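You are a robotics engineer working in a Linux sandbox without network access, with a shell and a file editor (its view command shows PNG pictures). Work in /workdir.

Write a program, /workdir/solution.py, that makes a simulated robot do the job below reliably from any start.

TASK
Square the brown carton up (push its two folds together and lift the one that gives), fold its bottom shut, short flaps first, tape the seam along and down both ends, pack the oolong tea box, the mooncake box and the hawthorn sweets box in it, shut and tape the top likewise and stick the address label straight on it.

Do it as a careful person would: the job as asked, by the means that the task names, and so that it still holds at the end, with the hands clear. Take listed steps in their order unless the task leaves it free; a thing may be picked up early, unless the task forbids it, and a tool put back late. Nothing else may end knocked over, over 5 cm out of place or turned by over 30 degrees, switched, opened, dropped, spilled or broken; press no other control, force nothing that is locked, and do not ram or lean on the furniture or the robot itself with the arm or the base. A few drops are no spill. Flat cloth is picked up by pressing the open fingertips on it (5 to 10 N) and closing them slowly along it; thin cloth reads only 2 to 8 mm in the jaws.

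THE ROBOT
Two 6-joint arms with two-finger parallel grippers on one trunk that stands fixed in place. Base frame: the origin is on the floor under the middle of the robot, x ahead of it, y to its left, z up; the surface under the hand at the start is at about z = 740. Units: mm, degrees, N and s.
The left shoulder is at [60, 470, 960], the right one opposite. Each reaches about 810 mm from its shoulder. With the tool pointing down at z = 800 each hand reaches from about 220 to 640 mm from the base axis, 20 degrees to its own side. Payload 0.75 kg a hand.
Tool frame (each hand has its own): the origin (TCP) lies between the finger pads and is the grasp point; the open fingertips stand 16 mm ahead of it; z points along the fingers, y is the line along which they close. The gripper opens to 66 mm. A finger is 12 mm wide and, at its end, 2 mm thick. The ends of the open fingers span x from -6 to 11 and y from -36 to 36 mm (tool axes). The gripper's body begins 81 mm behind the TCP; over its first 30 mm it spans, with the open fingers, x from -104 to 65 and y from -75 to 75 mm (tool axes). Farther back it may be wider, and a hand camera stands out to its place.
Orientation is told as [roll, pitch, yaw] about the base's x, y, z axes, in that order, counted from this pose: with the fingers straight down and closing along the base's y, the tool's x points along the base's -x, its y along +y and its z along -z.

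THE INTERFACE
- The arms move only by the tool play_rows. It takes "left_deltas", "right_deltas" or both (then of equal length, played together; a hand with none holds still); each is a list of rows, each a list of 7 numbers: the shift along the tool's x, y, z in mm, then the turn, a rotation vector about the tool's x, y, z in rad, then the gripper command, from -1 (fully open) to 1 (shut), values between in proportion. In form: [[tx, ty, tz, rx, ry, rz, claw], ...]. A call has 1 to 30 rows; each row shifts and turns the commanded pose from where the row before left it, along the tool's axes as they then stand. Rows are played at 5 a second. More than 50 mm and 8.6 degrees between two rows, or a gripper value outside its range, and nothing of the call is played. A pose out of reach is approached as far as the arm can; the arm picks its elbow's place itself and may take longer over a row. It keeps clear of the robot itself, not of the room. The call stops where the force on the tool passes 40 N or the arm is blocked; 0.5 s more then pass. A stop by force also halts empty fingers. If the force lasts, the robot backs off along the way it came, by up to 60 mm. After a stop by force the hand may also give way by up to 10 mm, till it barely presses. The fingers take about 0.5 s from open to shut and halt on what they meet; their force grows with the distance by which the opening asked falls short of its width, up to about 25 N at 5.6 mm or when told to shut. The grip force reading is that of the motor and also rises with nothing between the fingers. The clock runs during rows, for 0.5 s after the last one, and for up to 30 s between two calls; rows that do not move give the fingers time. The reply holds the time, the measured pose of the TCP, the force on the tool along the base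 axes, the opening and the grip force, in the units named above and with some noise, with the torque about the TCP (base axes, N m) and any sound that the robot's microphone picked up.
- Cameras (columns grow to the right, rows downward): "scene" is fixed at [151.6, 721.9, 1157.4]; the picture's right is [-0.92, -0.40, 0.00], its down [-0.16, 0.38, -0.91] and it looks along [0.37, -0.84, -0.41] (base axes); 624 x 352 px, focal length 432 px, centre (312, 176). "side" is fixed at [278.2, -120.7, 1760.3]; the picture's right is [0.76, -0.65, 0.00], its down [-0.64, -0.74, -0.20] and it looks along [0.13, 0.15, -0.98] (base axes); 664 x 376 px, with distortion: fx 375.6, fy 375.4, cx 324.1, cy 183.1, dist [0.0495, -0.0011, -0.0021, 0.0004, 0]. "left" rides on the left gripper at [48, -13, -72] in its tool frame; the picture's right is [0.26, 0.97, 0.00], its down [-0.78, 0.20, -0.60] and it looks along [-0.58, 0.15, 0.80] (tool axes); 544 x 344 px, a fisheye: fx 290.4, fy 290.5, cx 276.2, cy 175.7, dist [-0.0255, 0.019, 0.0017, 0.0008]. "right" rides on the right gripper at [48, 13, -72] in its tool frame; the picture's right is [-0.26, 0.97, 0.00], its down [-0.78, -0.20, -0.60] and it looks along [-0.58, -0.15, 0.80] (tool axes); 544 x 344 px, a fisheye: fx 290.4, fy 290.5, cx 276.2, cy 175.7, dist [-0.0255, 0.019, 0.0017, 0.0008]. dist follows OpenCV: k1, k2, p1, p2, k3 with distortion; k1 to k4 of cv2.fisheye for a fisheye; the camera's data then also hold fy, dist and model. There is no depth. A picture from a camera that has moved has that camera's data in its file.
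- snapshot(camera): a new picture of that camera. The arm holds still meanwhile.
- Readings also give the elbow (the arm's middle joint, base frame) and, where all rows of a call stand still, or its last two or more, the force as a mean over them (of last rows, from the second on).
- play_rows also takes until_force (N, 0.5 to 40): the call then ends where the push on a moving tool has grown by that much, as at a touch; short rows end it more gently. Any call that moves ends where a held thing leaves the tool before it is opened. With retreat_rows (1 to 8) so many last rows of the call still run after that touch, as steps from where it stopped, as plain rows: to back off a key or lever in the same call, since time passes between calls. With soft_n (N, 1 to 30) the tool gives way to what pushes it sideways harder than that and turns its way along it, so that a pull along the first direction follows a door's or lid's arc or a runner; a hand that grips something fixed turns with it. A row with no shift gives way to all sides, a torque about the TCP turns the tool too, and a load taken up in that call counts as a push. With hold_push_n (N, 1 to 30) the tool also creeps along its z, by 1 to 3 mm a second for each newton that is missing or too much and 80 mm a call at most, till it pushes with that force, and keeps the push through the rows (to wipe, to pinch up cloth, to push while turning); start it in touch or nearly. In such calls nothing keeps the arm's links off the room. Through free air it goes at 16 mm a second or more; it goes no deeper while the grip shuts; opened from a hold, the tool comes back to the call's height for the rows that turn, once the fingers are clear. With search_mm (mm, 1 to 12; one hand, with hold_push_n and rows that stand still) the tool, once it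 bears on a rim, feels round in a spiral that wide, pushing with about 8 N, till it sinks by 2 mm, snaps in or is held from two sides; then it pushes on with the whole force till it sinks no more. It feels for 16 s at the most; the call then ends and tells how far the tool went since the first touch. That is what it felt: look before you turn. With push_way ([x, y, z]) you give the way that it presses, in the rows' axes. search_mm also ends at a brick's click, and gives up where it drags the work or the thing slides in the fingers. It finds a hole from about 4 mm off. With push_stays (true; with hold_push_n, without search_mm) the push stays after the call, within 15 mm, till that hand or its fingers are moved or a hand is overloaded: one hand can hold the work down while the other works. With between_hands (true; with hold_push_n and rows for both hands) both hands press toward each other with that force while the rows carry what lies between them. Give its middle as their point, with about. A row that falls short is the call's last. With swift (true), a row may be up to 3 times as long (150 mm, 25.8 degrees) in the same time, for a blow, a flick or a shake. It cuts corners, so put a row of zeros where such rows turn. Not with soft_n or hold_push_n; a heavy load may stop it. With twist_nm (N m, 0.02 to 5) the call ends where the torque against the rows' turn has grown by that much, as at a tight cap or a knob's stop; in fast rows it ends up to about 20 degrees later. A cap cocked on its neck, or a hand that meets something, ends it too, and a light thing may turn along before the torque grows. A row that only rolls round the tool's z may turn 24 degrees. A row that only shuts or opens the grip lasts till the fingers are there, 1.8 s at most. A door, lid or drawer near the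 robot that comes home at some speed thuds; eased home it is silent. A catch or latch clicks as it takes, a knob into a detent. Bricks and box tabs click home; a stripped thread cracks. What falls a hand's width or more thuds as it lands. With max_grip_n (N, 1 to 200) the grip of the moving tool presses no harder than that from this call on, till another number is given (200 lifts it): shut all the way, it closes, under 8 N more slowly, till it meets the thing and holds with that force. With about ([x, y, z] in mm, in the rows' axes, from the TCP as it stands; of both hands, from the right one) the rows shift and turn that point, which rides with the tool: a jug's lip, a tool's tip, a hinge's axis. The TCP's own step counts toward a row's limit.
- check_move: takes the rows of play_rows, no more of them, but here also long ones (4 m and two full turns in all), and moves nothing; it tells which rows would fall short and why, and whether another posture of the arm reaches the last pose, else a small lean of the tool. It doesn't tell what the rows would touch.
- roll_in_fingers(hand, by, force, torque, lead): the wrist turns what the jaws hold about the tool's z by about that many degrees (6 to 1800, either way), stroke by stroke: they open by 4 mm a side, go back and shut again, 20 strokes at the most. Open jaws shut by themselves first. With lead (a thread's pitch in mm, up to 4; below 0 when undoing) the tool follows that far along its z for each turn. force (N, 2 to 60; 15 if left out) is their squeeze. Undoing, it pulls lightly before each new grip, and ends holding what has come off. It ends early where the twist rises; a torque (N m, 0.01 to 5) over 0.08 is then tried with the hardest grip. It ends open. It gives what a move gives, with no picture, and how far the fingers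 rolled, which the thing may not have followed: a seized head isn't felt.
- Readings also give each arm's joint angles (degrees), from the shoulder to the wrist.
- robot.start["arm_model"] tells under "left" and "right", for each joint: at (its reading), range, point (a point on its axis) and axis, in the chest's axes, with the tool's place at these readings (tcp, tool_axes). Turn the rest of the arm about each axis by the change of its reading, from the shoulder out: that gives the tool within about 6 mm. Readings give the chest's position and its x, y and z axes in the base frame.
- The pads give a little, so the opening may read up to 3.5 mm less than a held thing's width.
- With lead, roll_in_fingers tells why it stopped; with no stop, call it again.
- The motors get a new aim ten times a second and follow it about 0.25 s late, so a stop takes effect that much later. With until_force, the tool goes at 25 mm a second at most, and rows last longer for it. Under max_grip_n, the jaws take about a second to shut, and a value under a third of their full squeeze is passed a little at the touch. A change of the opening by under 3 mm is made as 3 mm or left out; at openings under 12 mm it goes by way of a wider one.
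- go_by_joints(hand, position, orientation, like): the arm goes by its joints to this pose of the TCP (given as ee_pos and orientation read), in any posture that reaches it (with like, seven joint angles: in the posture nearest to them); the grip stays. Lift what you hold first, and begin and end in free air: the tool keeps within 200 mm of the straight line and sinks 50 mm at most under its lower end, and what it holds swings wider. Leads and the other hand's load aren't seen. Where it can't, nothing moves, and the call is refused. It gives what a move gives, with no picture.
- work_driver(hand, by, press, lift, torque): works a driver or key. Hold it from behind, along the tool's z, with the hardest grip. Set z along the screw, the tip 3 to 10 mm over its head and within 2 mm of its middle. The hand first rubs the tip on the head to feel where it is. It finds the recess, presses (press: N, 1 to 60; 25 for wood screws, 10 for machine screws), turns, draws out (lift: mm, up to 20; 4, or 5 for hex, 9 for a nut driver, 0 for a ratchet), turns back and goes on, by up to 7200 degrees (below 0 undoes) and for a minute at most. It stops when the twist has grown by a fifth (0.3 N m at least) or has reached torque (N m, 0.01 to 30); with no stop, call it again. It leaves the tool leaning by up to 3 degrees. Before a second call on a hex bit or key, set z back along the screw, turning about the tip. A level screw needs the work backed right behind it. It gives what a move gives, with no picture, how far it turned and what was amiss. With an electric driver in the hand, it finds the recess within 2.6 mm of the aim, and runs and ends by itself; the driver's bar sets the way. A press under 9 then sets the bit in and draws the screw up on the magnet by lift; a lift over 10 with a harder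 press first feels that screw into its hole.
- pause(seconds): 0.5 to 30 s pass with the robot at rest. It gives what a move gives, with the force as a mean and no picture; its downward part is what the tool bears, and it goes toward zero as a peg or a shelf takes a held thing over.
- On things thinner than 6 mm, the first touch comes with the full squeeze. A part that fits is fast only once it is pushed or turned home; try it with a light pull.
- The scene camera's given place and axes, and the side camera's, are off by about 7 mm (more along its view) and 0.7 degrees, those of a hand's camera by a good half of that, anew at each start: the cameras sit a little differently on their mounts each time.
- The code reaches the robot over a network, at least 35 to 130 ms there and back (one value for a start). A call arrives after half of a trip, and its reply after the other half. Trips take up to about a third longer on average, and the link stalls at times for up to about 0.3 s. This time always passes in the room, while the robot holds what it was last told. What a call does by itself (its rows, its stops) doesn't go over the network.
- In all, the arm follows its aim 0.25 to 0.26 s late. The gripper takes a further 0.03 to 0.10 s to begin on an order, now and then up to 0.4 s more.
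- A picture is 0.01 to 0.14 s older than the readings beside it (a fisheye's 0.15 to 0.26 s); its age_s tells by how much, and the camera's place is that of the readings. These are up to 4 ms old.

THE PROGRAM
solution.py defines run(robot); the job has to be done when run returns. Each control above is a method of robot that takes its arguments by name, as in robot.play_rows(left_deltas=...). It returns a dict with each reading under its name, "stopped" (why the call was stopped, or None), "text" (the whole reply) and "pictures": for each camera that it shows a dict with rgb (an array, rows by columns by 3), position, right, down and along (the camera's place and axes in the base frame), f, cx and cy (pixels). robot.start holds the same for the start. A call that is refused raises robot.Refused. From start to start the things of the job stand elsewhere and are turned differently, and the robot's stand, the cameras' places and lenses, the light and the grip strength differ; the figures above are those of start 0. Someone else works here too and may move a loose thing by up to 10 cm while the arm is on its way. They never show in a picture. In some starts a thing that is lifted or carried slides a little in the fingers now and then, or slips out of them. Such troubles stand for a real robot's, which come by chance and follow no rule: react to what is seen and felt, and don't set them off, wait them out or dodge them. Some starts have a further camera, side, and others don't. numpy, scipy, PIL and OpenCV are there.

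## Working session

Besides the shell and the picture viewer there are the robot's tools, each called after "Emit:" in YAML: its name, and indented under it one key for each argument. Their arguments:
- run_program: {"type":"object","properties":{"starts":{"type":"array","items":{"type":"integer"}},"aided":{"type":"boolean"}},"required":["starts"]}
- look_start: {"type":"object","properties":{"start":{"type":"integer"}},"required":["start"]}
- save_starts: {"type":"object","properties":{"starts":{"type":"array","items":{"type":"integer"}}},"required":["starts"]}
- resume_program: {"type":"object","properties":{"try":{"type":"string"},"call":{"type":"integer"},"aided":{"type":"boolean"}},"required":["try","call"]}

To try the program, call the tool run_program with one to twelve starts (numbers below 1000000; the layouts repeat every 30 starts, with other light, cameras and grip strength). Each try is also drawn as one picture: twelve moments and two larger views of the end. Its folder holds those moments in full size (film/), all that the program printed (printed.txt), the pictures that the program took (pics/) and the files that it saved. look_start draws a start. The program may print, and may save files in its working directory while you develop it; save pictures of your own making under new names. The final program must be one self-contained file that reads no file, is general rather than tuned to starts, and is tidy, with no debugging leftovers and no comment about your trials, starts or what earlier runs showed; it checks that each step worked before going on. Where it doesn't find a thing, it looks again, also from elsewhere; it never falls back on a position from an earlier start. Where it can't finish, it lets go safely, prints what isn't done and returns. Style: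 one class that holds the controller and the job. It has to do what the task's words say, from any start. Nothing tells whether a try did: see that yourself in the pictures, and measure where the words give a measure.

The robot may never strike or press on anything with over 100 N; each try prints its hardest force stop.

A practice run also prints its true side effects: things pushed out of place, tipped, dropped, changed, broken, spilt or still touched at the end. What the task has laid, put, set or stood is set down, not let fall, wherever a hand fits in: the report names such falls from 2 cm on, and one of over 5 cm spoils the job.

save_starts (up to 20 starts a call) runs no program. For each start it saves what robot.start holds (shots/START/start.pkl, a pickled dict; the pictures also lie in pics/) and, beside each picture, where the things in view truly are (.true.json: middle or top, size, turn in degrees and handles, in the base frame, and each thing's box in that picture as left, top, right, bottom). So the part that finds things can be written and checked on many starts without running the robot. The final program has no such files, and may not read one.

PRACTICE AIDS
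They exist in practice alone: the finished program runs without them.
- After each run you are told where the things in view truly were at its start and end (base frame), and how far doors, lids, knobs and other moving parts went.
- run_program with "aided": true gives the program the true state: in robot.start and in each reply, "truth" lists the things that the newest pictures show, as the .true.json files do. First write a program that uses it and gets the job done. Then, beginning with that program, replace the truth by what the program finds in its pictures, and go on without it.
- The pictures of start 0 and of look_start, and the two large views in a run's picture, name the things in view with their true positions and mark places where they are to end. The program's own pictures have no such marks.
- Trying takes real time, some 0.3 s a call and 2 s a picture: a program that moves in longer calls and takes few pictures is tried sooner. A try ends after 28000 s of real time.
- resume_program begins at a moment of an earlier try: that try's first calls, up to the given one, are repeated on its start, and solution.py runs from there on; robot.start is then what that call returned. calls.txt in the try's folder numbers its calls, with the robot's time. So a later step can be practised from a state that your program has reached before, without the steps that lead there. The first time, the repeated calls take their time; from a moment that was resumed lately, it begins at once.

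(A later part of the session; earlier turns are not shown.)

```bash
cd /workdir; cat dev/src/40_table.py
```

```text
    # ---------------------------------------------------------------------------- the table

    def survey(self):
        """Calibrates, finds the things, and maps what else stands on the table."""
        views = self.calibrate()
        for name, finder in self.finders().items():
            self.things[name] = finder(views[12:]) or self.insist(finder, name)
        marks = [(FLAT, CARTON_COLOURS, self.things['carton'][1]), (LABEL, (WHITE,), self.things['feeder'][1]),
                 *((self.things[name][0], BOXES[name][:1], self.things[name][1]) for name in BOXES)]
        self.adjust(views, marks, (12, 6, 3, 3))
        for name, finder in self.finders().items():
            self.things[name] = finder(views[12:]) or self.things[name]
        known = np.any([footprint(placed(*thing), 10) for thing in self.things.values()], 0)
        self.table_top = cv2.medianBlur(np.uint8((share(views, 0, (TABLE_TOP,)) > .2) | known), 5) > 0
        behind = room(self.table_top | (PLAN[..., 0] < 500))
        self.furniture = np.where(behind > 0, np.minimum(20 + 1.4 * behind, 270), 0)
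        self.furniture[PLAN[..., 0] < SHELF_FRONT] = SHELF_HEIGHT

    def finders(self):
        """For each thing, what turns views into its (shape, pose), or into None."""
        return {'carton': self.find_flat, 'gun': self.find_gun, 'feeder': self.find_feeder,
                **{name: lambda views, name=name: self.find_box(name, views) for name in BOXES}}

    def find_gun(self, views):
        parts = [(GUN_HANDLE, share(views, 44, (RED,))), (GUN_HUB, share(views, 54, (RED,))),
                 (GUN_ROLL, share(views, 50, (RED, TAPE, YELLOW)))]
        pose, score = search(parts, range(0, 360, 6))
        pose, support = fit(lambda v: placed(GUN_RED + GUN_MIDDLE, v), pose, (15, 15, 8), views, (RED,), NEARBY)
        return (GUN_BULK, pose) if score > .4 and support > .5 else None

    def find_feeder(self, views):
        parts = [(LABEL, share(views, 75, (WHITE,))), (FEEDER, share(views, 60, (WHITE, GREY, DARK)))]
        pose, score = search(parts, range(-90, 90, 5), room(share(views, 0, (TABLE_TOP,)) > .5) < 70)
        pose, support = fit(lambda v: placed(LABEL, v), pose, (15, 15, 10), views, (WHITE,), NEARBY)
        return (np.concatenate([LABEL, FEEDER]), pose) if score > .5 and support > .5 else None

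    def find_box(self, name, views):
        """A box on the table, lying flat or, after a fall, on another face."""
        colour, (length, width, height) = BOXES[name]
        allowed = ~footprint(placed(*self.things['gun']), 10)
        found = []
        for size in (length, width, height), (length, height, width), (width, height, length):
            shape = box_shape(size)
            pose, score = search([(shape, share(views, .8 * size[2], (colour,)))], range(0, 180, 6), allowed)
            clear = showing(views, placed(shape, pose), (colour,))
            pose, support = fit(lambda v: placed(shape, v), pose, (15, 15, 15), clear, (colour,), NEARBY)
            found.append((support - .15 * (size[2] != height), shape, pose) if score > .18 else (0,))
            if found[-1][0] > .75:
                break
        support, *box = max(found, key=lambda entry: entry[0])
        return tuple(box) if support > .5 else None

    def relief(self, *without):
        """The height of what stands on each cell of the plan, with a margin round it."""
        heights = self.furniture
        for name, (shape, pose) in self.things.items():
            if name not in without:
                heights = np.maximum(heights, footprint(placed(shape, pose), 4) * shape[..., 2].max())
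        return heights

    def is_clear(self, hand, waypoint, width, relief):
        """Whether a hand reaches a waypoint without meeting anything in a relief."""
        points = waypoint['place'] + hand_points(width) @ waypoint['axes'].T
        return reaches(hand, waypoint) and (points[:, 2] - TABLE - lookup(relief, cells(points), 0)).min() > 3

    # -------------------------------------------------------------------------------- boxes

    def box_grips(self, name, tilts, sideways=(0,)):
        """The ways to take a box across its width, best first: (hand, point, axes) in its own frame."""
        shape, pose = self.things[name]
        length, width, height = np.ptp(shape, axis=(0, 1))
        relief = self.relief(name)
        grips = []
        for hand, tilt, side, shift, flip in itertools.product(HANDS, tilts, sideways, (0, .25, -.25), (0, 180)):
            axes = facing(flip, tilt, side)
            grip = hand, turn(UP, flip) @ vec(shift * length, 0, height - 2 - abs(tilt) / 5), axes
            if self.can_hold(grip, pose, width, relief):
                roll = inverse(hand, *self.gripping(grip, pose).values())[5]
                cost = abs(tilt) + 2 * abs(side) + 60 * abs(shift) + 60 * (hand == LEFT) + abs(roll) / 50
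                grips.append((cost, grip))
        return [grip for _, grip in sorted(grips, key=lambda entry: entry[0])]

    def gripping(self, grip, pose, lift=0):
        _, point, axes = grip
        return aim(placed(point, pose) + UP * lift, turn(UP, pose[2]) @ axes)

    def can_hold(self, grip, pose, width, relief):
        return all(self.is_clear(grip[0], self.gripping(grip, pose, lift), min(66, width + 14), relief)
                   for lift in (0, HOVER))

    def take_box(self, name, grip):
        """Takes a box and lifts it. False, with the hand open above it, if it moved or slipped."""
        hand, (shape, pose) = grip[0], self.things[name]
        width = np.ptp(shape[..., 1])
        above = self.gripping(grip, pose, HOVER)
        behind = aim(above['place'] + 35 * above['axes'][:, 0], above['axes'])
        self.travel({hand: {**(behind if reaches(hand, behind) else above), 'claw': OPEN}}, rest=2)
        seen, support = fit(lambda v: placed(shape, v), pose, (6, 6, 6), self.look(hand), BOXES[name][:1], NEARBY)
        if support > .65:
            pose = seen
        else:
            self.find_again(name)
            change = self.things[name][1] - pose
            if norm(change[:2]) + abs(wrap(change[2], 180)) > 10:
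                return False
            self.travel({hand: above})
        self.things[name] = shape, pose
        self.go({hand: [self.gripping(grip, pose, 30)]}, rest=1)
        self.settle(hand)
        held = self.move({hand: [self.gripping(grip, pose)]}, CREEP) and self.lag(hand)[2] < 6
        if held:
            self.move({hand: [aim(claw=SHUT)]}, rest=5, max_grip_n=BOX_GRIP)
            held = self.holds(hand, width) and self.move({hand: [self.gripping(grip, pose, HOVER)]})
        if not (held and self.holds(hand, width)):
            self.move({hand: [aim(claw=OPEN), aim(), self.gripping(grip, pose, HOVER)]}, SLOW)
            return False
        self.held_box = name, grip
        return True

    def set_box_down(self, pose):
        """Carries the held box to a pose on the table."""
        name, grip = self.held_box
        hand, shape = grip[0], self.things[name][0]
        self.travel({hand: self.gripping(grip, pose, HOVER)})
        self.go({hand: [self.gripping(grip, pose, 30)]})
        self.go({hand: [self.gripping(grip, pose, 2)]}, CREEP)
        self.things[name] = shape, pose
        self.release(hand, np.ptp(shape[..., 1]), HOVER)

    def holds(self, hand, width, within=5):
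        return abs(self.width(hand) - width + 1.3) < within

    def release(self, hand, width, lift):
        """Rests what the hand holds on what is under it, opens a little and rises."""
        self.bear({hand: -3 * UP})
        self.held_box = None
        self.go({hand: [aim(claw=max(OPEN, opening(width + 10)))]}, rest=2)
        self.go({hand: [self.shifted(hand, 35 * UP, push=NO_PUSH)]}, SLOW)
        self.go({hand: [self.shifted(hand, (lift - 35) * UP)]})

    def find_again(self, name, hands=HANDS):
        self.things[name] = self.insist(self.finders()[name], name, hands)

    def parking(self, name, grip, zone):
        """The best pose outside a zone at which a grip can set a box down and an upright one take it."""
        hand, shape = grip[0], self.things[name][0]
        relief = self.relief(name)
        space = room((relief > 0) | ~self.table_top | zone)
        rim = corners(np.linspace(-1, 1, 5), (-1, 0, 1), (0,)) * np.ptp(shape, axis=(0, 1)) / 2
        poses = corners(np.arange(280, 560, 20), np.arange(100, 580, 20) * SIDE[hand], np.arange(-180, 180, 30))
        free = np.array([lookup(space, cells(placed(rim, pose)), 0).min() for pose in poses])
        cost = norm(poses[:, :2] - PARKING[hand]) - 8 * np.minimum(free, 45)
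        cost += np.abs(wrap(poses[:, 2] - self.things[name][1][2])) / 4
        upright = [(hand, UP * (shape[..., 2].max() - 2), facing(flip, PACKING_TILT)) for flip in (0, 180)]
        for pose in poses[free > 12][np.argsort(cost[free > 12])]:
            if self.can_hold(grip, pose, 60, relief) and any(self.can_hold(way, pose, 60, relief) for way in upright):
                return pose
        return None

    def shift_box(self, name, zone):
        """One try at moving a box out of a zone, to where a hand takes it from straight above."""
        grips = self.box_grips(name, (0, 15, -15, 30, -30, 45, -45), (0, 10, -10))
        if not grips:
            return self.draw_box(name)
        for keep_out, grip in itertools.product((zone, False), grips[:4]):
            pose = self.parking(name, grip, keep_out)
            if pose is not None:
                break
        else:
            raise RuntimeError(f'there is no room to set the {name} down')
        if not self.take_box(name, grip):
            return self.find_again(name)
        self.set_box_down(pose)
        if grip[0] == LEFT:
            self.retire(LEFT)

    def draw_box(self, name):
        """Draws a box that no grip reaches toward the nearer shoulder, under a fingertip."""
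        shape, pose = self.things[name]
        top = placed(UP * shape[..., 2].max(), pose)
        hand = min(HANDS, key=lambda hand: norm(SHOULDER[hand] - top))
        space = room(self.relief(name) > 12)
        rim = placed(shape, pose).reshape(-1, 3)
        shifts = {veer: 60 * heading(bearing(SHOULDER[hand] - top) + veer) for veer in range(-75, 76, 15)}
        veer = max(shifts, key=lambda veer: min(15, lookup(space, cells(rim + shifts[veer]), 0).min()) - abs(veer) / 10)
        self.drag({hand: [top, top + shifts[veer]]}, 4)
        self.find_again(name)

    def drag(self, tracks, force):
        """Presses shut fingertips on the first points of {hand: points} and draws them along the rest."""
        def touching(hand, point):
            hinge = unit(np.cross(UP, SHOULDER[hand] - point))
            for tilt in range(0, 46, 3):
                waypoint = tip_aim(point + UP * 6 * sin(tilt), turn(hinge, tilt) @ TOOL_DOWN, SHUT)
                if all(reaches(hand, aim(waypoint['place'] + UP * lift, waypoint['axes']), 6) for lift in (0, 80)):
                    break
            return waypoint

        paths = {hand: [touching(hand, point) for point in points] for hand, points in tracks.items()}
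        self.travel({hand: {**path[0], 'place': path[0]['place'] + 80 * UP} for hand, path in paths.items()})
        self.go({hand: [self.shifted(hand, -60 * UP)] for hand in paths})
        self.go({hand: [self.shifted(hand, -17 * UP)] for hand in paths}, CREEP)
        self.bear({hand: -force * UP for hand in paths})
        self.go({hand: [self.shifted(hand, point['place'] - path[0]['place'], axes=point['axes']) for point in path[1:]]
                 for hand, path in paths.items()}, SLOW)
        self.go({hand: [aim(push=NO_PUSH), self.shifted(hand, 80 * UP)] for hand in paths})

    def clear_zone(self, zone):
        """Moves the boxes out of a zone."""
        for attempt in range(12):
            inside = [name for name in BOXES if (footprint(placed(*self.things[name])) & zone).any()]
            if not inside:
                return
            inside.sort(key=lambda name: norm(self.things[name][1][:2] - PARKING[RIGHT]))
            self.shift_box(inside[attempt // 4 % len(inside)], zone)
        raise RuntimeError('a box is in the way')

    # ---------------------------------------------------------------------- the flat carton

    def plan_slide(self, last):
        """Poses along which the flat carton slides, clear of what must stay, till it can be squared at a heading.

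        Returns their cost and the poses.
        """
        start = self.things['carton'][1]
        space = room(self.relief('carton', *BOXES) > 0)
        places = corners(np.arange(320, 520, 10), np.arange(-40, 260, 10))
        angles = np.linspace(start[2], last, 5 + int(abs(start[2] - last) / 7))[1:]

        def crowding(points, angle):
            spots = places[:, None] + (points @ turn(UP, angle).T)[:, :2]
            return 30 * np.maximum(0, 22 - lookup(space, cells(spots), 0).min(1)) ** 2

        steps = norm(places[:, None] - places) ** 2
        cost, parents = norm(places - start[:2]) ** 2, []
        for angle in angles[:-1]:
            total = (cost + crowding(FLAT_RIM, angle))[:, None] + steps
            parents.append(total.argmin(0))
            cost = total.min(0)
        cost += 4 * crowding(SQUARING_ROOM, last) + norm(places - SQUARING_POSE[:2]) ** 2
        path = [cost.argmin()]
        for parent in parents[::-1]:
            path.insert(0, parent[path[0]])
        cost = cost.min() + 6 * (last - SQUARING_POSE[2]) ** 2 + 30 * abs(last - start[2])
        return cost, np.vstack([start, np.column_stack([places[path], angles])])

    def slide(self, path):
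        """Slides the flat carton along a path of poses under two fingertips."""
        spots = corners(np.arange(-150, 151, 10), np.arange(-100, 101, 10), (10,))
        tracks = np.stack([placed(spots, pose) for pose in path], 1)
        costs = {hand: norm(tracks[..., :2] - (380, 100 * SIDE[hand])).max(1) for hand in HANDS}
        apart = (tracks[:, None, :, 1] - tracks[None, :, :, 1]).min(2)
        cost = costs[LEFT][:, None] + 2 * costs[RIGHT] + 20 * np.maximum(0, 175 - apart)
        self.drag(dict(zip(HANDS, tracks[list(np.unravel_index(cost.argmin(), cost.shape))])), 6)

    def lay_out(self):
        """Brings the flat carton to where it can be squared, with the boxes out of the way."""
        for _ in range(8):
            _, path = min(map(self.plan_slide, SQUARING_POSE[2] + np.arange(-28, 8, 7)), key=lambda plan: plan[0])
            zone = np.any([footprint(placed(FLAT, pose), 12) for pose in path[1:]], 0)
            zone |= footprint(placed(FINGER_LANE, path[-1]), 12) | (norm(PLAN - WORK_POSE[:2]) < 200)
            self.clear_zone(zone)
            views = self.look_from(REST)
            moved = False
            for name, finder in self.finders().items():
                before = self.things[name][1]
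                self.things[name] = finder(views) or self.things[name]
                moved |= norm(self.things[name][1][:2] - before[:2]) > 15
            if moved:
                continue
            if norm(path[-1, :2] - path[0, :2]) < 18 and abs(path[-1, 2] - path[0, 2]) < 6:
                return
            self.slide(path[np.abs(path[:, 2] - path[0, 2]) < 56])
            self.find_again('carton')
        raise RuntimeError('the flat carton does not come into place')
```

```bash
cd /workdir; cat dev/src/50_carton.py
```

```text
    # -------------------------------------------------------------------- the opened carton

    def find_carton(self, form, guesses, hands=HANDS):
        """Finds the opened carton, whose shape is form(*angles), from guesses (x, y, heading, *angles).

        An angle that is guessed as 90 or 180 is held there.
        """
        def finder(views):
            found = []
            for moved, guess in itertools.product((False, True), guesses):
                if moved:
                    guess = search_near(views, form(*guess[3:]), guess, CARTON_COLOURS)
                spread = (15, 15, 8, *np.where(np.isin(guess[3:].round(1), (90, 180)), .001, 10))
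                found.append(fit(lambda v: placed(form(*v[3:]), v), guess, spread, views, CARTON_COLOURS))
                if found[-1][1] > .85 or len(found) >= len(guesses) and max(entry[1] for entry in found) > .7:
                    break
            values, support = max(found, key=lambda entry: entry[1])
            return (form(*values[3:]), values) if support > .6 else None

        self.things['carton'] = self.insist(finder, 'carton', hands)
        return self.things['carton'][1]

    def find_standing(self, *flaps, near=None, hands=HANDS):
        """Finds the standing carton. flaps are guesses of its upper flaps' angles."""
        near = self.things['carton'][1] if near is None else near
        return self.find_carton(lambda *upper: standing_carton(self.level, upper),
                                [vec(*near[:3], *upper) for upper in flaps or [near[3:]]], hands)

    def square(self):
        """Opens the flat or half open carton into a tube."""
        if self.things['carton'][0] is FLAT:
            self.lay_out()
            flat = self.things['carton'][1]
            self.things['carton'] = lying_carton(2), vec(*placed(-70 * AHEAD, flat)[:2], flat[2], 0)
        self.raise_walls(self.things['carton'][1], *[(10, 33), (7, 29), (13, 37)][self.attempt % 3])

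    def is_square(self):
        shape, pose = self.things['carton']
        if shape is not FLAT:
            pushed = vec(*placed(130 * AHEAD, pose)[:2], pose[2], 88)
            corner = self.find_carton(lying_carton, [pushed, *(vec(*pose[:3], angle) for angle in (2, 25, 50))])[3]
            if 8 < corner < 140:
                return corner > 82
        self.find_again('carton')
        return False

    def raise_walls(self, pose, left_tilt, right_tilt):
        """Pushes the two folds together, swings the one that gives up, and presses it well past the square."""
        across, start = heading(pose[2]), pose[3]
        ground = {hand: 0 for hand in HANDS}

        def spoke(angle):
            return across * cos(angle) + UP * sin(angle)

        def fingers(angle, gap=0, lift=0, squeeze=0, swing=0, weight=0):
            """Late in the swing the left hand pushes the lower wall on, under the fold."""
            push = swing * spoke(angle + 90) - squeeze * spoke(angle)
            slid = 140 * max(0, cos(75) - cos(angle))
            tilts = (np.interp(angle, (30, 80, 115), (left_tilt, 28, 46)),
                     np.interp(angle, (30, 60, 90, 115), (right_tilt, 45, 35, 15)))
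            foot = placed(vec(slid - 100 - gap - 3 * sin(angle), 0, 12 * sin(tilts[0]) + angle / 20 + lift), pose)
            fold = placed(vec(slid + 100, 0, 3 + 5 * cos(angle) + lift), pose) + (140 + gap) * spoke(angle)
            block = -push * (1, 1, 0) + min(3, slid) * across - np.interp(angle, (20, 50), (5, 3)) * UP * (lift == 0)
            return {LEFT: tip_aim(foot + ground[LEFT], facing(pose[2], tilts[0]), opening(20), block, -1),
                    RIGHT: tip_aim(fold + ground[RIGHT], facing(pose[2] + 180, tilts[1]), opening(20), push - UP * weight, -1)}

        def both(*stages):
            return {hand: [stage[hand] for stage in stages] for hand in HANDS}

        def swinging(*angles):
            return both(*(fingers(angle, 0, 0, np.interp(angle, (20, 60, 90, 115), (20, 13, 9, 12)),
                                  np.interp(angle, (80, 115), (5, 8))) for angle in angles))

        def gripped():
            """Whether the carton is between the hands: a finger that has slipped off runs ahead."""
            return (self.lag(LEFT) - self.lag(RIGHT)) @ across < 38

        def pressing(angles, weight):
            """From where the right hand is, past the square, along the arc of the fold."""
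            place = self.pose(RIGHT)[0]
            first = 90 + np.degrees(np.arccos(np.clip((place[2] - TABLE - 22) / 140, .7, .95)))
            return [aim(place + 140 * (spoke(angle) - spoke(first)), push=-weight * UP) for angle in angles]

        self.travel(fingers(start, 14, 100))
        self.go(both(fingers(start, 14, 15)), rest=1)
        self.settle(*HANDS, within=2)
        self.go(both(fingers(start, 14, -5)), CREEP, rest=2)
        ground.update({hand: UP * (np.clip(self.lag(hand)[2], 0, 9) - 7) for hand in (HANDS if start < 4 else (LEFT,))})
        self.go(both(fingers(start, 14, weight=3), fingers(start, squeeze=6, weight=4),
                     fingers(start, squeeze=20 if start < 10 else 12, weight=4)), CREEP, rest=1)
        if (gripped() and self.move(swinging(start + 6, start + 14, start + 22), CREEP, rest=1) and gripped()
                and self.move(swinging(*np.linspace(min(start + 30, 117), 117, 10)), SLOW, rest=1)):
            self.move({RIGHT: [aim(self.pose(RIGHT)[0], push=-12 * UP)]}, CREEP)
            self.move({LEFT: [self.shifted(LEFT, rise * UP - back * across, push=NO_PUSH)
                              for rise, back in ((0, 0), (5, 30), (110, 125))]}, SLOW)
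            self.move({RIGHT: pressing((134,), 12)}, CREEP, rest=1)
            self.bear({RIGHT: -14 * UP})
            self.wait(18)
            self.move({RIGHT: [*pressing((125, 112, 100), 4), aim(push=NO_PUSH)]}, CREEP)
            self.go({RIGHT: [self.shifted(RIGHT, 30 * UP + 15 * across), self.shifted(RIGHT, 70 * UP + 120 * across)]})
        else:
            self.move({hand: [self.shifted(hand, 15 * UP - 30 * SIDE[hand] * across, push=NO_PUSH),
                              self.shifted(hand, 120 * UP - 60 * SIDE[hand] * across)] for hand in HANDS}, SLOW)

    def stand_up(self):
        """Pinches the upper flap of the lying carton and sets the carton on its far end."""
        pose = self.things['carton'][1]
        start = vec(*placed(70 * cos(pose[3]) * AHEAD, pose)[:2], wrap(pose[2] + 180))
        skew = np.clip(55 - start[2], -18, 18)
        grip = frame(vec(sin(skew), 0, -cos(skew)), -LEFTWARD)

        def holding(tipped, lead=0, lift=0, back=0, claw=None):
            spot = STANDING_POSE + (start - STANDING_POSE) * tipped / 90
            middle = placed(UP * (ON_FLAPS * cos(tipped) + 73 * sin(tipped) + lift), spot)
            axes = turn(UP, spot[2]) @ turn(AHEAD, lead - tipped) @ grip
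            flap = turn(UP, spot[2]) @ turn(AHEAD, -tipped) @ vec(0, -71.5, LONG_HINGE + 24)
            return aim(middle + flap - back * axes[:, 2] * (1, 1, tipped < 45), axes, claw)

        steep = np.interp(start[0], (380, 425), (9, 0))  # to stay over the shelf
        self.travel({LEFT: holding(90, 30 + steep / 2, 90, 100, OPEN)})
        self.go({LEFT: [holding(90, 24 + steep / 2, 12, 95), holding(90, 18 + steep, 5, 45)]})
        self.go({LEFT: [holding(90, 10 + steep, 2)]}, SLOW, rest=1)
        self.settle(LEFT, within=2)
        self.pinch(LEFT)
        self.go({LEFT: [holding(tipped, steep * tipped / 90, 30) for tipped in range(75, -1, -15)]})
        self.go({LEFT: [holding(0, 2, -1)]}, CREEP, rest=1)
        self.go({LEFT: [aim(claw=opening(36))]}, rest=2)
        self.go({LEFT: [self.shifted(LEFT, -95 * self.goal[LEFT]['axes'][:, 2])]})

    def pinch(self, hand):
        self.go({hand: [aim(claw=SHUT)]}, rest=5, max_grip_n=200)
        if not self.holds(hand, 4, 2):
            raise RuntimeError('the flap is not between the fingers')

    def is_standing(self):
        """Whether the carton stands on its open flaps, or still lies."""
        lying, self.level = self.things['carton'][1], ON_FLAPS
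        pose = self.find_carton(lambda *angles: standing_carton(ON_FLAPS, angles) if angles[1:] else lying_carton(*angles),
                                [vec(*STANDING_POSE, *STRAIGHT), lying, vec(*STANDING_POSE - (0, 0, 180), lying[3])])
        return len(pose) > 4

    def at_flap(self, wall, angle, radius, gap, along=0):
        """A point gap outside an upper flap that stands at an angle, and the flap's outward normal.

        wall is the outward direction of the flap's wall in the carton's axes.
        """
        pose = self.things['carton'][1]
        half, hinge = (100, SHORT_HINGE) if wall[0] else (70, LONG_HINGE)
        normal = wall * cos(angle) + UP * sin(angle)
        point = wall * (half - radius * sin(angle)) + UP * (self.level + hinge + radius * cos(angle))
        point = point + gap * normal + along * (LEFTWARD if wall[0] else AHEAD)
        return placed(point, pose), turn(UP, pose[2]) @ normal

    def place_carton(self, target):
        """Pinches the left flap of the standing carton and moves the carton to a pose.

        A flap that is spread wide is lifted by the closing fingers, which keeps the hand off the shelf.
        """
        for _ in range(4):
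            pose = self.things['carton'][1]
            if norm(pose[:2] - target[:2]) < 12 and abs(pose[2] - target[2]) < 4:
                return
            angle = pose[5] + np.clip(-45 - pose[5], 0, 17)
            axes = turn(UP, pose[2]) @ turn(AHEAD, angle) @ facing(180, 0)
            place, _ = self.at_flap(LEFTWARD, angle, 35, 1.5)
            self.travel({LEFT: aim(place - 110 * axes[:, 2], axes, OPEN)})
            self.go({LEFT: [aim(place - 60 * axes[:, 2])]})
            self.go({LEFT: [aim(place)]}, SLOW, rest=1)
            self.pinch(LEFT)
            swing = turn(UP, target[2] - pose[2])
            end = placed(0 * UP, target) + swing @ (place - placed(0 * UP, pose))
            self.go({LEFT: [aim(place + 6 * UP), aim(end + 6 * UP, swing @ axes), aim(end)]}, SLOW, rest=1)
            self.go({LEFT: [aim(claw=opening(50))]}, rest=2)
            self.go({LEFT: [self.shifted(LEFT, -90 * self.goal[LEFT]['axes'][:, 2])]})
            self.find_standing(near=vec(*target, *pose[3:]))
        raise RuntimeError('the carton does not come into place')

    def fold_short_flaps(self, hold):
        """Folds both short flaps in as far as they go and holds them there, so that they stay level."""
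        angle_of = self.things['carton'][1][2]

        def finger(hand, angle, radius=50, gap=5, force=0):
            tilt = np.interp(angle, (95, 140), (25, 13))
            place, normal = self.at_flap(SIDE[hand] * AHEAD, angle, radius, gap, -20)
            axes = turn(UP, angle_of) @ turn(LEFTWARD, tilt * SIDE[hand]) @ facing(-90, 12)
            return tip_aim(place, axes, SHUT, -force * normal)

        self.travel({hand: finger(hand, 0, 130, 40) for hand in HANDS})
        self.go({hand: [finger(hand, 0, 48, 25)] for hand in HANDS})
        self.go({hand: [finger(hand, 0, 48), *(finger(hand, angle, force=7) for angle in range(13, 144, 13))]
                 for hand in HANDS}, SLOW, rest=1)
        self.go({hand: [finger(hand, 146, force=11)] for hand in HANDS}, SLOW)
        self.wait(hold)
        self.go({hand: [finger(hand, 130), finger(hand, 105), finger(hand, 80), finger(hand, 30, 110)]
                 for hand in HANDS})

    def fold_long_flaps(self):
        """Folds both long flaps shut and leaves the right hand holding them down astride the seam."""
        pose = self.things['carton'][1]
        start = {LEFT: pose[5], RIGHT: pose[3]}
        axes = {LEFT: facing(pose[2] - 110, 45), RIGHT: facing(pose[2] + 40, 45)}

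        def finger(hand, angle, radius=52, gap=0, force=0):
            gap += 8 + np.interp(angle, (-60, -20, 0), (8, 0, 0))
            place, normal = self.at_flap(SIDE[hand] * LEFTWARD, angle, radius, gap, 68)
            return tip_aim(place, axes[hand], SHUT, -force * normal)

        self.travel({hand: finger(hand, start[hand], 105, 60) for hand in HANDS})
        self.go({hand: [finger(hand, start[hand], gap=25)] for hand in HANDS})
        self.go({hand: [finger(hand, start[hand]),
                        *(finger(hand, angle, force=max(4, angle / 10)) for angle in np.linspace(start[hand], 90, 11)[1:])]
                 for hand in HANDS}, SLOW, rest=1)
        self.bear({hand: -9 * UP for hand in HANDS})
        if max(self.pose(hand)[0][2] - finger(hand, 90)['place'][2] for hand in HANDS) > 9:
            raise RuntimeError('the long flaps do not lie flat')
        self.go({RIGHT: [self.shifted(RIGHT, 9 * UP, push=NO_PUSH), self.astride(HOLD_AT, 0, 9), aim()]}, CREEP)
        self.go({RIGHT: [self.astride(HOLD_AT, 15)]}, CREEP, rest=1)
        self.go({LEFT: [self.shifted(LEFT, 100 * UP + 60 * heading(pose[2] + 90), push=NO_PUSH)]})

    def astride(self, along, force, lift=0):
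        """The waypoint of the right hand with a fingertip on each side of the seam."""
        pose = self.things['carton'][1]
        return tip_aim(placed(vec(along, 0, self.level + ON_BOTTOM + lift), pose), facing(pose[2] + 40, 45),
                       opening(60), -force * UP, 1)

    def turn_over(self):
        """Pushes the carton clear of the shelf and rolls it on by quarter turns, squeezed between its long walls.

        The right hand's shut fingers are the pivot. The left hand's two fingertips bear and turn
        the carton, for which they must stand nearly square on its wall.
        """
        pose = self.things['carton'][1]
        start, done = pose[:3], 90 if len(pose) == 4 and pose[3] > 45 else 0

        def squeezing(hand, rolled, wrist=0, lift=0, gap=0, force=0, pushed=1):
            spot = start + (ROLLING_POSE - start) * pushed
            if hand == LEFT:
                tilt = 52 + 31 * pushed
                axes = turn(UP, spot[2]) @ turn(LEFTWARD, wrist) @ facing(-90, tilt)
            else:
                tilt, axes = 52, facing(90 + spot[2] / 8, 52)
            place = vec(0, SIDE[hand] * (73 + gap + 6 * cos(tilt)), pivot_height(rolled) + lift + 13 * (1 - pushed))
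            push = -force * SIDE[hand] * heading(spot[2] + 90)
            return tip_aim(placed(place, spot), axes, OPEN if hand == LEFT else SHUT, push)

        def both(*stages):
            return {hand: [squeezing(hand, *stage) for stage in stages] for hand in HANDS}

        near = squeezing(LEFT, done, lift=60, gap=45, pushed=0)
        self.travel({RIGHT: squeezing(RIGHT, done, lift=90, gap=50, pushed=0)})
        self.by_joints(LEFT, inverse(LEFT, near['place'], near['axes'], ROLLING_POSTURE))
        self.go(both((done, 0, 0, 15, 0, 0)))
        self.go(both(*((done, 0, 0, 0, 4, pushed) for pushed in (0, .3, .6)), (done, 0, 0, 0, 2), (done, 0, 0, 12)), CREEP)
        for first in range(done, 180, 90):
            last = first + 90
            self.go(both((first, 0, 0, 15), (first, first, 0, 12)), rest=1)
            self.settle(*HANDS, within=2)
            self.go(both((first, first), (first, first, 0, 0, SQUEEZE)), CREEP, rest=1)
            self.go(both(*((first + part, first - part, 20, 0, SQUEEZE) for part in range(0, 91, 15))), SLOW)
            self.go(both((last, first - 90, -2, 0, SQUEEZE), (last, first - 90), (last, first - 90, 0, 15)), CREEP)
        self.go(both((180, 0, 70, 35, 0, .8), (180, 0, 140, 50, 0, .6)))

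    def is_upright(self):
        """Whether the carton stands on its taped bottom, or on an end wall, or still on its open flaps."""
        guesses = [vec(*ROLLING_POSE, rolled) for rolled in (180, 90, 0)]
        pose = self.find_carton(rolled_carton, [*guesses, vec(*self.things['carton'][1][:3], 0)])
        if pose[3] > 135:
            self.level = ON_BOTTOM
            self.things['carton'] = standing_carton(ON_BOTTOM, STRAIGHT), vec(*pose[:3], *STRAIGHT)
        return pose[3] > 135

    def spread_flaps(self):
        """Bends both long flaps outward, so that a hand fits into the carton."""
        def finger(hand, angle, radius=52, gap=0, force=0):
            gap += np.interp(angle, (-20, 0), (4, 9))
            place, normal = self.at_flap(SIDE[hand] * LEFTWARD, angle, radius, -gap)
            axes = facing(self.things['carton'][1][2] + 90 + 90 * SIDE[hand], 32, np.interp(angle, (-100, -40), (-18, 0)))
            return tip_aim(place, axes, SHUT, force * normal)

        self.place_carton(WORK_POSE)
        bends = np.linspace(-12, -106 - 12 * min(self.attempt, 2), 9)
        self.travel({hand: finger(hand, 0, 130, 10) for hand in HANDS})
        self.go({hand: [finger(hand, 0, gap=10)] for hand in HANDS}, SLOW)
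        self.go({hand: [finger(hand, 0), *(finger(hand, angle, force=9) for angle in bends)] for hand in HANDS},
                SLOW, rest=1)
        self.wait(4)
        self.go({hand: [finger(hand, -95), finger(hand, -70), finger(hand, -45), finger(hand, -35, 130)] for hand in HANDS})

    def is_spread(self):
        pose = self.find_standing(*((right, 0, left, 0) for right, left in [(-60, -60), (-35, -35), (-60, 0), (0, -60), (0, 0)]))
        return max(pose[3], pose[5]) < -50
```

```bash
cd /workdir; cat dev/src/60_tape.py dev/src/70_pack.py
```

```text
    # --------------------------------------------------------------------------------- tape

    def gun_grasp(self, pose, droop=0, lift=0):
        """The waypoint on the handle of the gun that lies at a pose, or that droops onto its roller there."""
        reach = GUN_ROLLER[0] - GUN_HOLD[0]
        shift = vec(reach * (1 - cos(droop)) + 29 * sin(droop), 0, reach * sin(droop) - 29 * (1 - cos(droop)) + lift)
        place = placed(GUN_MIDDLE + GUN_HOLD + shift, pose)
        roll = inverse(LEFT, place, facing(pose[2] + 180, 0))[5]
        return aim(place, facing(pose[2] + 180 + np.clip(roll, -171, 171) - roll, 0))

    def seat_gun(self, values):
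        """The gun's place and axes in the tool frame, when shifted and turned by values in the fingers."""
        taken = facing(180, 0).T
        seat = taken @ turn(LEFTWARD, GUN_DROOP) @ turn(values[3:])
        return taken @ (GUN_PIVOT - GUN_HOLD) + seat @ (values[:3] - GUN_PIVOT), seat

    def hold_gun(self, offset, seat):
        self.gun_grip, self.contact[LEFT] = (offset, seat), offset + seat @ GUN_ROLLER

    def take_gun(self):
        """Takes the gun by its handle with the left hand.

        The grip is light till the handle has risen, so that the gun comes to hang more in line with the fingers.
        """
        for _ in range(5):
            self.find_again('gun', (LEFT,))
            pose = self.things['gun'][1]
            self.travel({LEFT: {**self.gun_grasp(pose, 0, 130), 'claw': opening(46)}}, rest=2)
            seen, support = fit(lambda v: placed(GUN_RED + GUN_MIDDLE, v), pose, (5, 10, 4), self.look(LEFT), (RED,))
            if support < .5 or norm(seen - pose) > 15:
                continue
            self.go({LEFT: [self.gun_grasp(seen, 0, 45)]}, rest=1)
            self.settle(LEFT)
            if self.move({LEFT: [self.gun_grasp(seen)]}, CREEP, rest=1) and self.lag(LEFT)[2] < 6:
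                self.settle(LEFT)
                self.move({LEFT: [aim(claw=SHUT)]}, rest=5, max_grip_n=12)
                if self.gun_home is None and self.holds(LEFT, HANDLE_WIDTH, 7):
                    self.gun_home = seen
                self.move({LEFT: [{**self.gun_grasp(seen, droop), 'push': 3 * UP}
                                  for droop in np.linspace(0, GUN_DROOP, 5)[1:]]}, SLOW, rest=1)
                self.move({LEFT: [aim()]}, rest=3, max_grip_n=200)
                self.hold_gun(*self.seat_gun(np.zeros(6)))
                lifted = self.shifted(LEFT, 190 * UP - 60 * AHEAD, push=NO_PUSH)
                if self.holds(LEFT, HANDLE_WIDTH, 7) and self.move({LEFT: [lifted]}):
                    return
            self.contact[LEFT], self.gun_grip = FINGERTIPS, None
            self.move({LEFT: [aim(claw=opening(46), push=NO_PUSH), aim(), self.shifted(LEFT, HOVER * UP)]}, SLOW)
        raise RuntimeError('the tape gun cannot be taken')

    def gun_aim(self, roller, axes, push=NO_PUSH):
        """The waypoint that has the roller's middle at a place and the gun along these axes."""
        tool = axes @ self.gun_grip[1].T
        return aim(roller - tool @ self.contact[LEFT], tool, push=push)

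    def gauge_gun(self):
        """Shows the gun's hub aslant to the scene camera, to measure how the gun sits in the fingers."""
        self.travel({LEFT: self.gun_aim(vec(340, 240, TABLE + 170), turn(UP, 75) @ gun_axes(0))}, rest=2)
        place, axes = self.pose(LEFT)

        def shape_of(values):
            offset, seat = self.seat_gun(values)
            return place + (offset + GUN_HUB @ seat.T) @ axes.T

        values, support = fit(shape_of, np.zeros(6), (4, 2, 4, 2, 4, .5), self.look('scene'), (RED,), (40, 20, 8, 3))
        if support > .5:
            self.hold_gun(*self.seat_gun(values * (.4, 0, .7, 0, 1, 0)))

    def rolling(self, along, height, lean, aside=0, forward=0, down=0):
        """The waypoint that has the roller's middle at a place by the seam, and pushes it along the seam and down.

        Under load the gun swings aside in the fingers, most of all on the far end.
        """
        pose = self.things['carton'][1]
        body = turn(UP, pose[2])
        aside += (0, -6, 6)[self.bad_strips % 3] + np.interp(along, (-110, -86, 92, 110), (1, -4, -5, -12))
        roller = placed(vec(along, aside, self.level + ON_BOTTOM + height), pose)
        return self.gun_aim(roller, body @ gun_axes(lean), body @ vec(forward, 0, -down))

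    def lay_tape(self):
        """Rolls one strip up the near end, along the seam and down the far end, and tears it off.

        On the ends the roller's load prises the fingers apart, by which the gun swings back in them.
        """
        end, top = 103 + ROLLER_RADIUS, ROLLER_RADIUS
        self.gauge_gun()
        width, rips = self.width(LEFT), self.rips
        self.travel({LEFT: self.rolling(-50, 35, 0, 130)})
        self.go({LEFT: [self.rolling(-132, 30, 0, 70), self.rolling(-132, 0, -3, 30)]})
        for force in END_PRESS + vec(0, 4, 8):
            self.go({LEFT: [self.rolling(-132, -10, -5), self.rolling(-132, -TAPE_DROP, -5)]}, rest=1)
            self.go({LEFT: [self.rolling(-end, -TAPE_DROP, -5, forward=force)]}, CREEP, rest=1)
            self.go({LEFT: [self.rolling(-end, -10, -5, forward=force), self.rolling(-end, -6, -5, forward=5)]}, CREEP)
            if self.rips > rips:
                break
        self.go({LEFT: [self.rolling(-end, 24, -5, forward=5)]}, CREEP)
        for along in (-86, -76, -66):
            along += 12 * np.clip(self.width(LEFT) - width, 0, 2.5)
            self.go({LEFT: [self.rolling(along, 22, 3), self.rolling(along, -4, 5)]}, CREEP, rest=1)
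            if self.lag(LEFT)[2] > 5:
                offset, seat = self.gun_grip
                self.hold_gun(offset + (self.lag(LEFT)[2] - top - 4) * seat[:, 0], seat)
                break
            self.go({LEFT: [self.rolling(along, 22, 3)]}, CREEP)
        self.go({LEFT: [self.rolling(along, top, 5, down=TOP_PRESS)]}, CREEP)
        self.go({RIGHT: [self.astride(HOLD_AT, 0, 15), self.beside(0, 15)]})
        self.go({RIGHT: [self.beside(0), self.beside(15)]}, CREEP)
        for along in (0, 92):
            self.go({LEFT: [self.rolling(along, top, 7, down=TOP_PRESS)]}, CREEP)
            if self.lag(LEFT)[2] < -12:
                raise RuntimeError('the roller has left the carton')
        self.go({RIGHT: [self.beside(0, 15), self.astride(-70, 0, 15)]})
        self.go({RIGHT: [self.astride(-70, 0), self.astride(-70, 15)]}, CREEP)
        self.go({LEFT: [self.rolling(96, 18, 12), self.rolling(108, 18, 45), self.rolling(122, 10, 72)]}, SLOW)
        self.go({LEFT: [self.rolling(120, -12, 78), self.rolling(end, -12, 80, forward=-10),
                        self.rolling(end, -38, 80, forward=-10), self.rolling(end, -62, 80, forward=-10)]}, CREEP, rest=1)
        self.go({LEFT: [self.rolling(135, 8 - TAPE_DROP, 60), self.rolling(205, 30 - TAPE_DROP, 40)]}, SLOW)
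        self.go({LEFT: [self.rolling(190, 40, 25)], RIGHT: [self.astride(-70, 0, 90)]})
        self.bad_strips += 1

    def beside(self, force, lift=0):
        """The waypoint of the right hand beside the gun's way, where it keeps the tape from dragging the carton."""
        pose = self.things['carton'][1]
        return tip_aim(placed(vec(-20, -57, self.level + ON_BOTTOM + lift), pose), facing(pose[2] + 75, 45),
                       opening(30), -force * UP, 1)

    def return_gun(self):
        """Lays the gun down where it lay, roller first."""
        hanging = self.gun_grasp(self.gun_home, GUN_DROOP, 35)
        self.travel({LEFT: {**hanging, 'place': hanging['place'] + 155 * UP - 60 * AHEAD}})
        self.go({LEFT: [hanging]}, rest=1)
        self.contact[LEFT], self.gun_grip = FINGERTIPS, None
        self.move({LEFT: [{**self.gun_grasp(self.gun_home, GUN_DROOP), 'push': 3 * UP}]}, CREEP)
        self.move({LEFT: [{**self.gun_grasp(self.gun_home, droop), 'push': UP}
                          for droop in np.linspace(GUN_DROOP, 1, 5)]}, SLOW, max_grip_n=12)
        self.release(LEFT, HANDLE_WIDTH + 13, HOVER)

    def is_taped(self):
        """Whether the seam and 50 mm of each end are more orange than the card beside them."""
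        pose = self.things['carton'][1]
        stations = np.r_[-151:-120:15, -80:81:20, 121:152:15]
        runs, asides = np.meshgrid(stations, (-50, -42, -10, 0, 10, 42, 50), indexing='ij')
        heights = self.level + ON_BOTTOM - np.maximum(0, np.abs(runs) - 103)
        points = placed(np.dstack([np.clip(runs, -103, 103), asides, heights]), pose)
        normals = np.where(np.abs(stations)[:, None] > 103, np.outer(np.sign(stations), heading(pose[2])), UP)
        best = np.zeros(len(stations))
        for post in [REST, *ELSEWHERE]:
            for view in self.look_from(post):
                pixels = project(view, points)
                tint = np.log(lookup(view['light'][..., 0] / view['light'][..., 2], pixels, np.nan, order=1))
                sight = view['eye'] - points[:, 3]
                shown = (sight * normals).sum(1) > .15 * norm(sight)
                shown &= np.isin(lookup(view['colour'], pixels, UNSEEN), (CARD, TAPE, YELLOW, DARK)).all(1)
                excess = np.median(tint[:, 2:5], 1) - np.median(tint[:, [0, 1, 5, 6]], 1)
                best = np.fmax(best, np.where(shown, excess, 0))
            if best.min() > .14:
                return True
        return False

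    def shut_flaps(self):
        """Folds whatever flaps stand open, and leaves the right hand holding them down."""
        pose = self.things['carton'][1]
        if max(pose[3], pose[5]) < 25:
            self.place_carton(WORK_POSE)
            for hold in (20, 30, 30, None):
                pose = self.things['carton'][1]
                if min(pose[4], pose[6]) > 75:
                    break
                if hold is None:
                    raise RuntimeError('the short flaps do not stay down')
                self.fold_short_flaps(hold)
                self.find_standing(*((pose[3], far, pose[5], near) for far, near in [(86, 86), (0, 86), (86, 0), (0, 0)]))
        if min(pose[3], pose[5]) > 80:
            self.travel({RIGHT: self.astride(HOLD_AT, 0, 90)})
            self.go({RIGHT: [self.astride(HOLD_AT, 0, 15)]})
            self.go({RIGHT: [self.astride(HOLD_AT, 0), self.astride(HOLD_AT, 15)]}, CREEP)
        else:
            self.fold_long_flaps()
        pose = self.find_standing(FOLDED, (pose[3], 90, 90, 90), (90, 90, pose[5], 90), hands=(LEFT,))
        if min(pose[3:]) < 80:
            raise RuntimeError('a long flap has stayed open')

    def seal(self):
        """Folds the open end of the standing carton shut, tapes it and puts the gun back, as far as that is not done."""
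        if self.level not in self.taped:
            self.shut_flaps()
        self.take_gun()
        if self.level not in self.taped:
            self.lay_tape()
        self.return_gun()

    def is_sealed(self):
        before = self.things['carton'][1][3:]
        pose = self.find_standing(FOLDED, before, *((angle, 86, angle, 86) for angle in (70, 45, 20, -10, -40)))
        if min(pose[3:]) > 80 and self.is_taped():
            self.taped.add(self.level)
            self.bad_strips = 0
        if self.gun_home is not None:
            self.find_again('gun')
            off = self.things['gun'][1] - self.gun_home
            if norm(off[:2]) < 24 and abs(wrap(off[2])) < 12:
                self.gun_home = None
        return self.level in self.taped and self.gun_home is None
    # ------------------------------------------------------------------------------ packing

    def packing_grip(self, name):
        """An upright grip on the middle of a box that lies flat, with the box moved first if it has none."""
        for _ in range(6):
            self.find_again(name)
            for grip in self.box_grips(name, (PACKING_TILT,)):
                if abs(grip[1][0]) < 1:
                    return grip
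            self.shift_box(name, norm(PLAN - PACKING_POSE[RIGHT][:2]) < 250)
        raise RuntimeError(f'there is no way to take the {name}')

    def find_packed(self, name, views):
        """Where views show a box inside the carton, in the carton's frame, or None."""
        colour, size = BOXES[name]
        floor = FLOOR + PACKED_AT[name][1]
        spots = corners(np.arange(-95, 96, 5), np.arange(-65, 66, 5), (floor + size[2],))
        points = placed(spots, self.things['carton'][1])
        seen = max((lookup(view['colour'], project(view, points), UNSEEN) == colour for view in views), key=np.sum)
        return spots[seen].mean(0) if 25 * seen.sum() > size[0] * size[1] / 4 else None

    def pack_box(self, name):
        """Sets a box down across the carton.

        The hand only just fits between the short flaps, so for a place off the middle it leans toward the middle.
        """
        grip = self.packing_grip(name)
        hand = grip[0]
        self.place_carton(PACKING_POSE[hand])
        pose = self.things['carton'][1]
        along, rest = PACKED_AT[name]
        _, width, height = np.ptp(self.things[name][0], axis=(0, 1))
        if rest:
            along = np.clip(np.mean([spot[0] for spot in self.packed.values()]), -8, 8)

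        def inside(side, lift):
            axes = turn(UP, pose[2]) @ turn(LEFTWARD, -PACKING_ROLL * np.sign(PACKED_AT[name][0]))
            return aim(placed(vec(along, 3 * side, FLOOR + rest + height + lift), pose),
                       axes @ facing(90 * side, PACKING_TILT))

        def roll(waypoint):
            return inverse(hand, waypoint['place'], waypoint['axes'])[5]

        taking = roll(self.gripping(grip, self.things[name][1]))
        side = min((1, -1), key=lambda side: abs(roll(inside(side, 0)) - taking) + 9 * max(0, abs(roll(inside(side, 0))) - 160))
        above = 190 - FLOOR - rest
        raised = self.gripping(grip, (*PARKING[hand], self.things[name][1][2]), 195)
        if not self.take_box(name, grip):
            raise RuntimeError(f'the {name} is not in the hand')
        self.travel({hand: raised})
        self.travel({hand: inside(side, above)})
        self.go({hand: [inside(side, 95)]}, SLOW, rest=1)
        self.settle(hand)
        self.go({hand: [inside(side, 2)]}, CREEP, rest=1)
        self.release(hand, width - 2, above)

    def is_packed(self, name):
        """Whether a box is in the carton, or else on the table."""
        self.find_standing()

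        def finder(views):
            spot = self.find_packed(name, views)
            return self.find_box(name, views) if spot is None else (None, spot)

        shape, place = self.insist(finder, name)
        if shape is None:
            self.packed[name] = place
            del self.things[name]
        return shape is None
```

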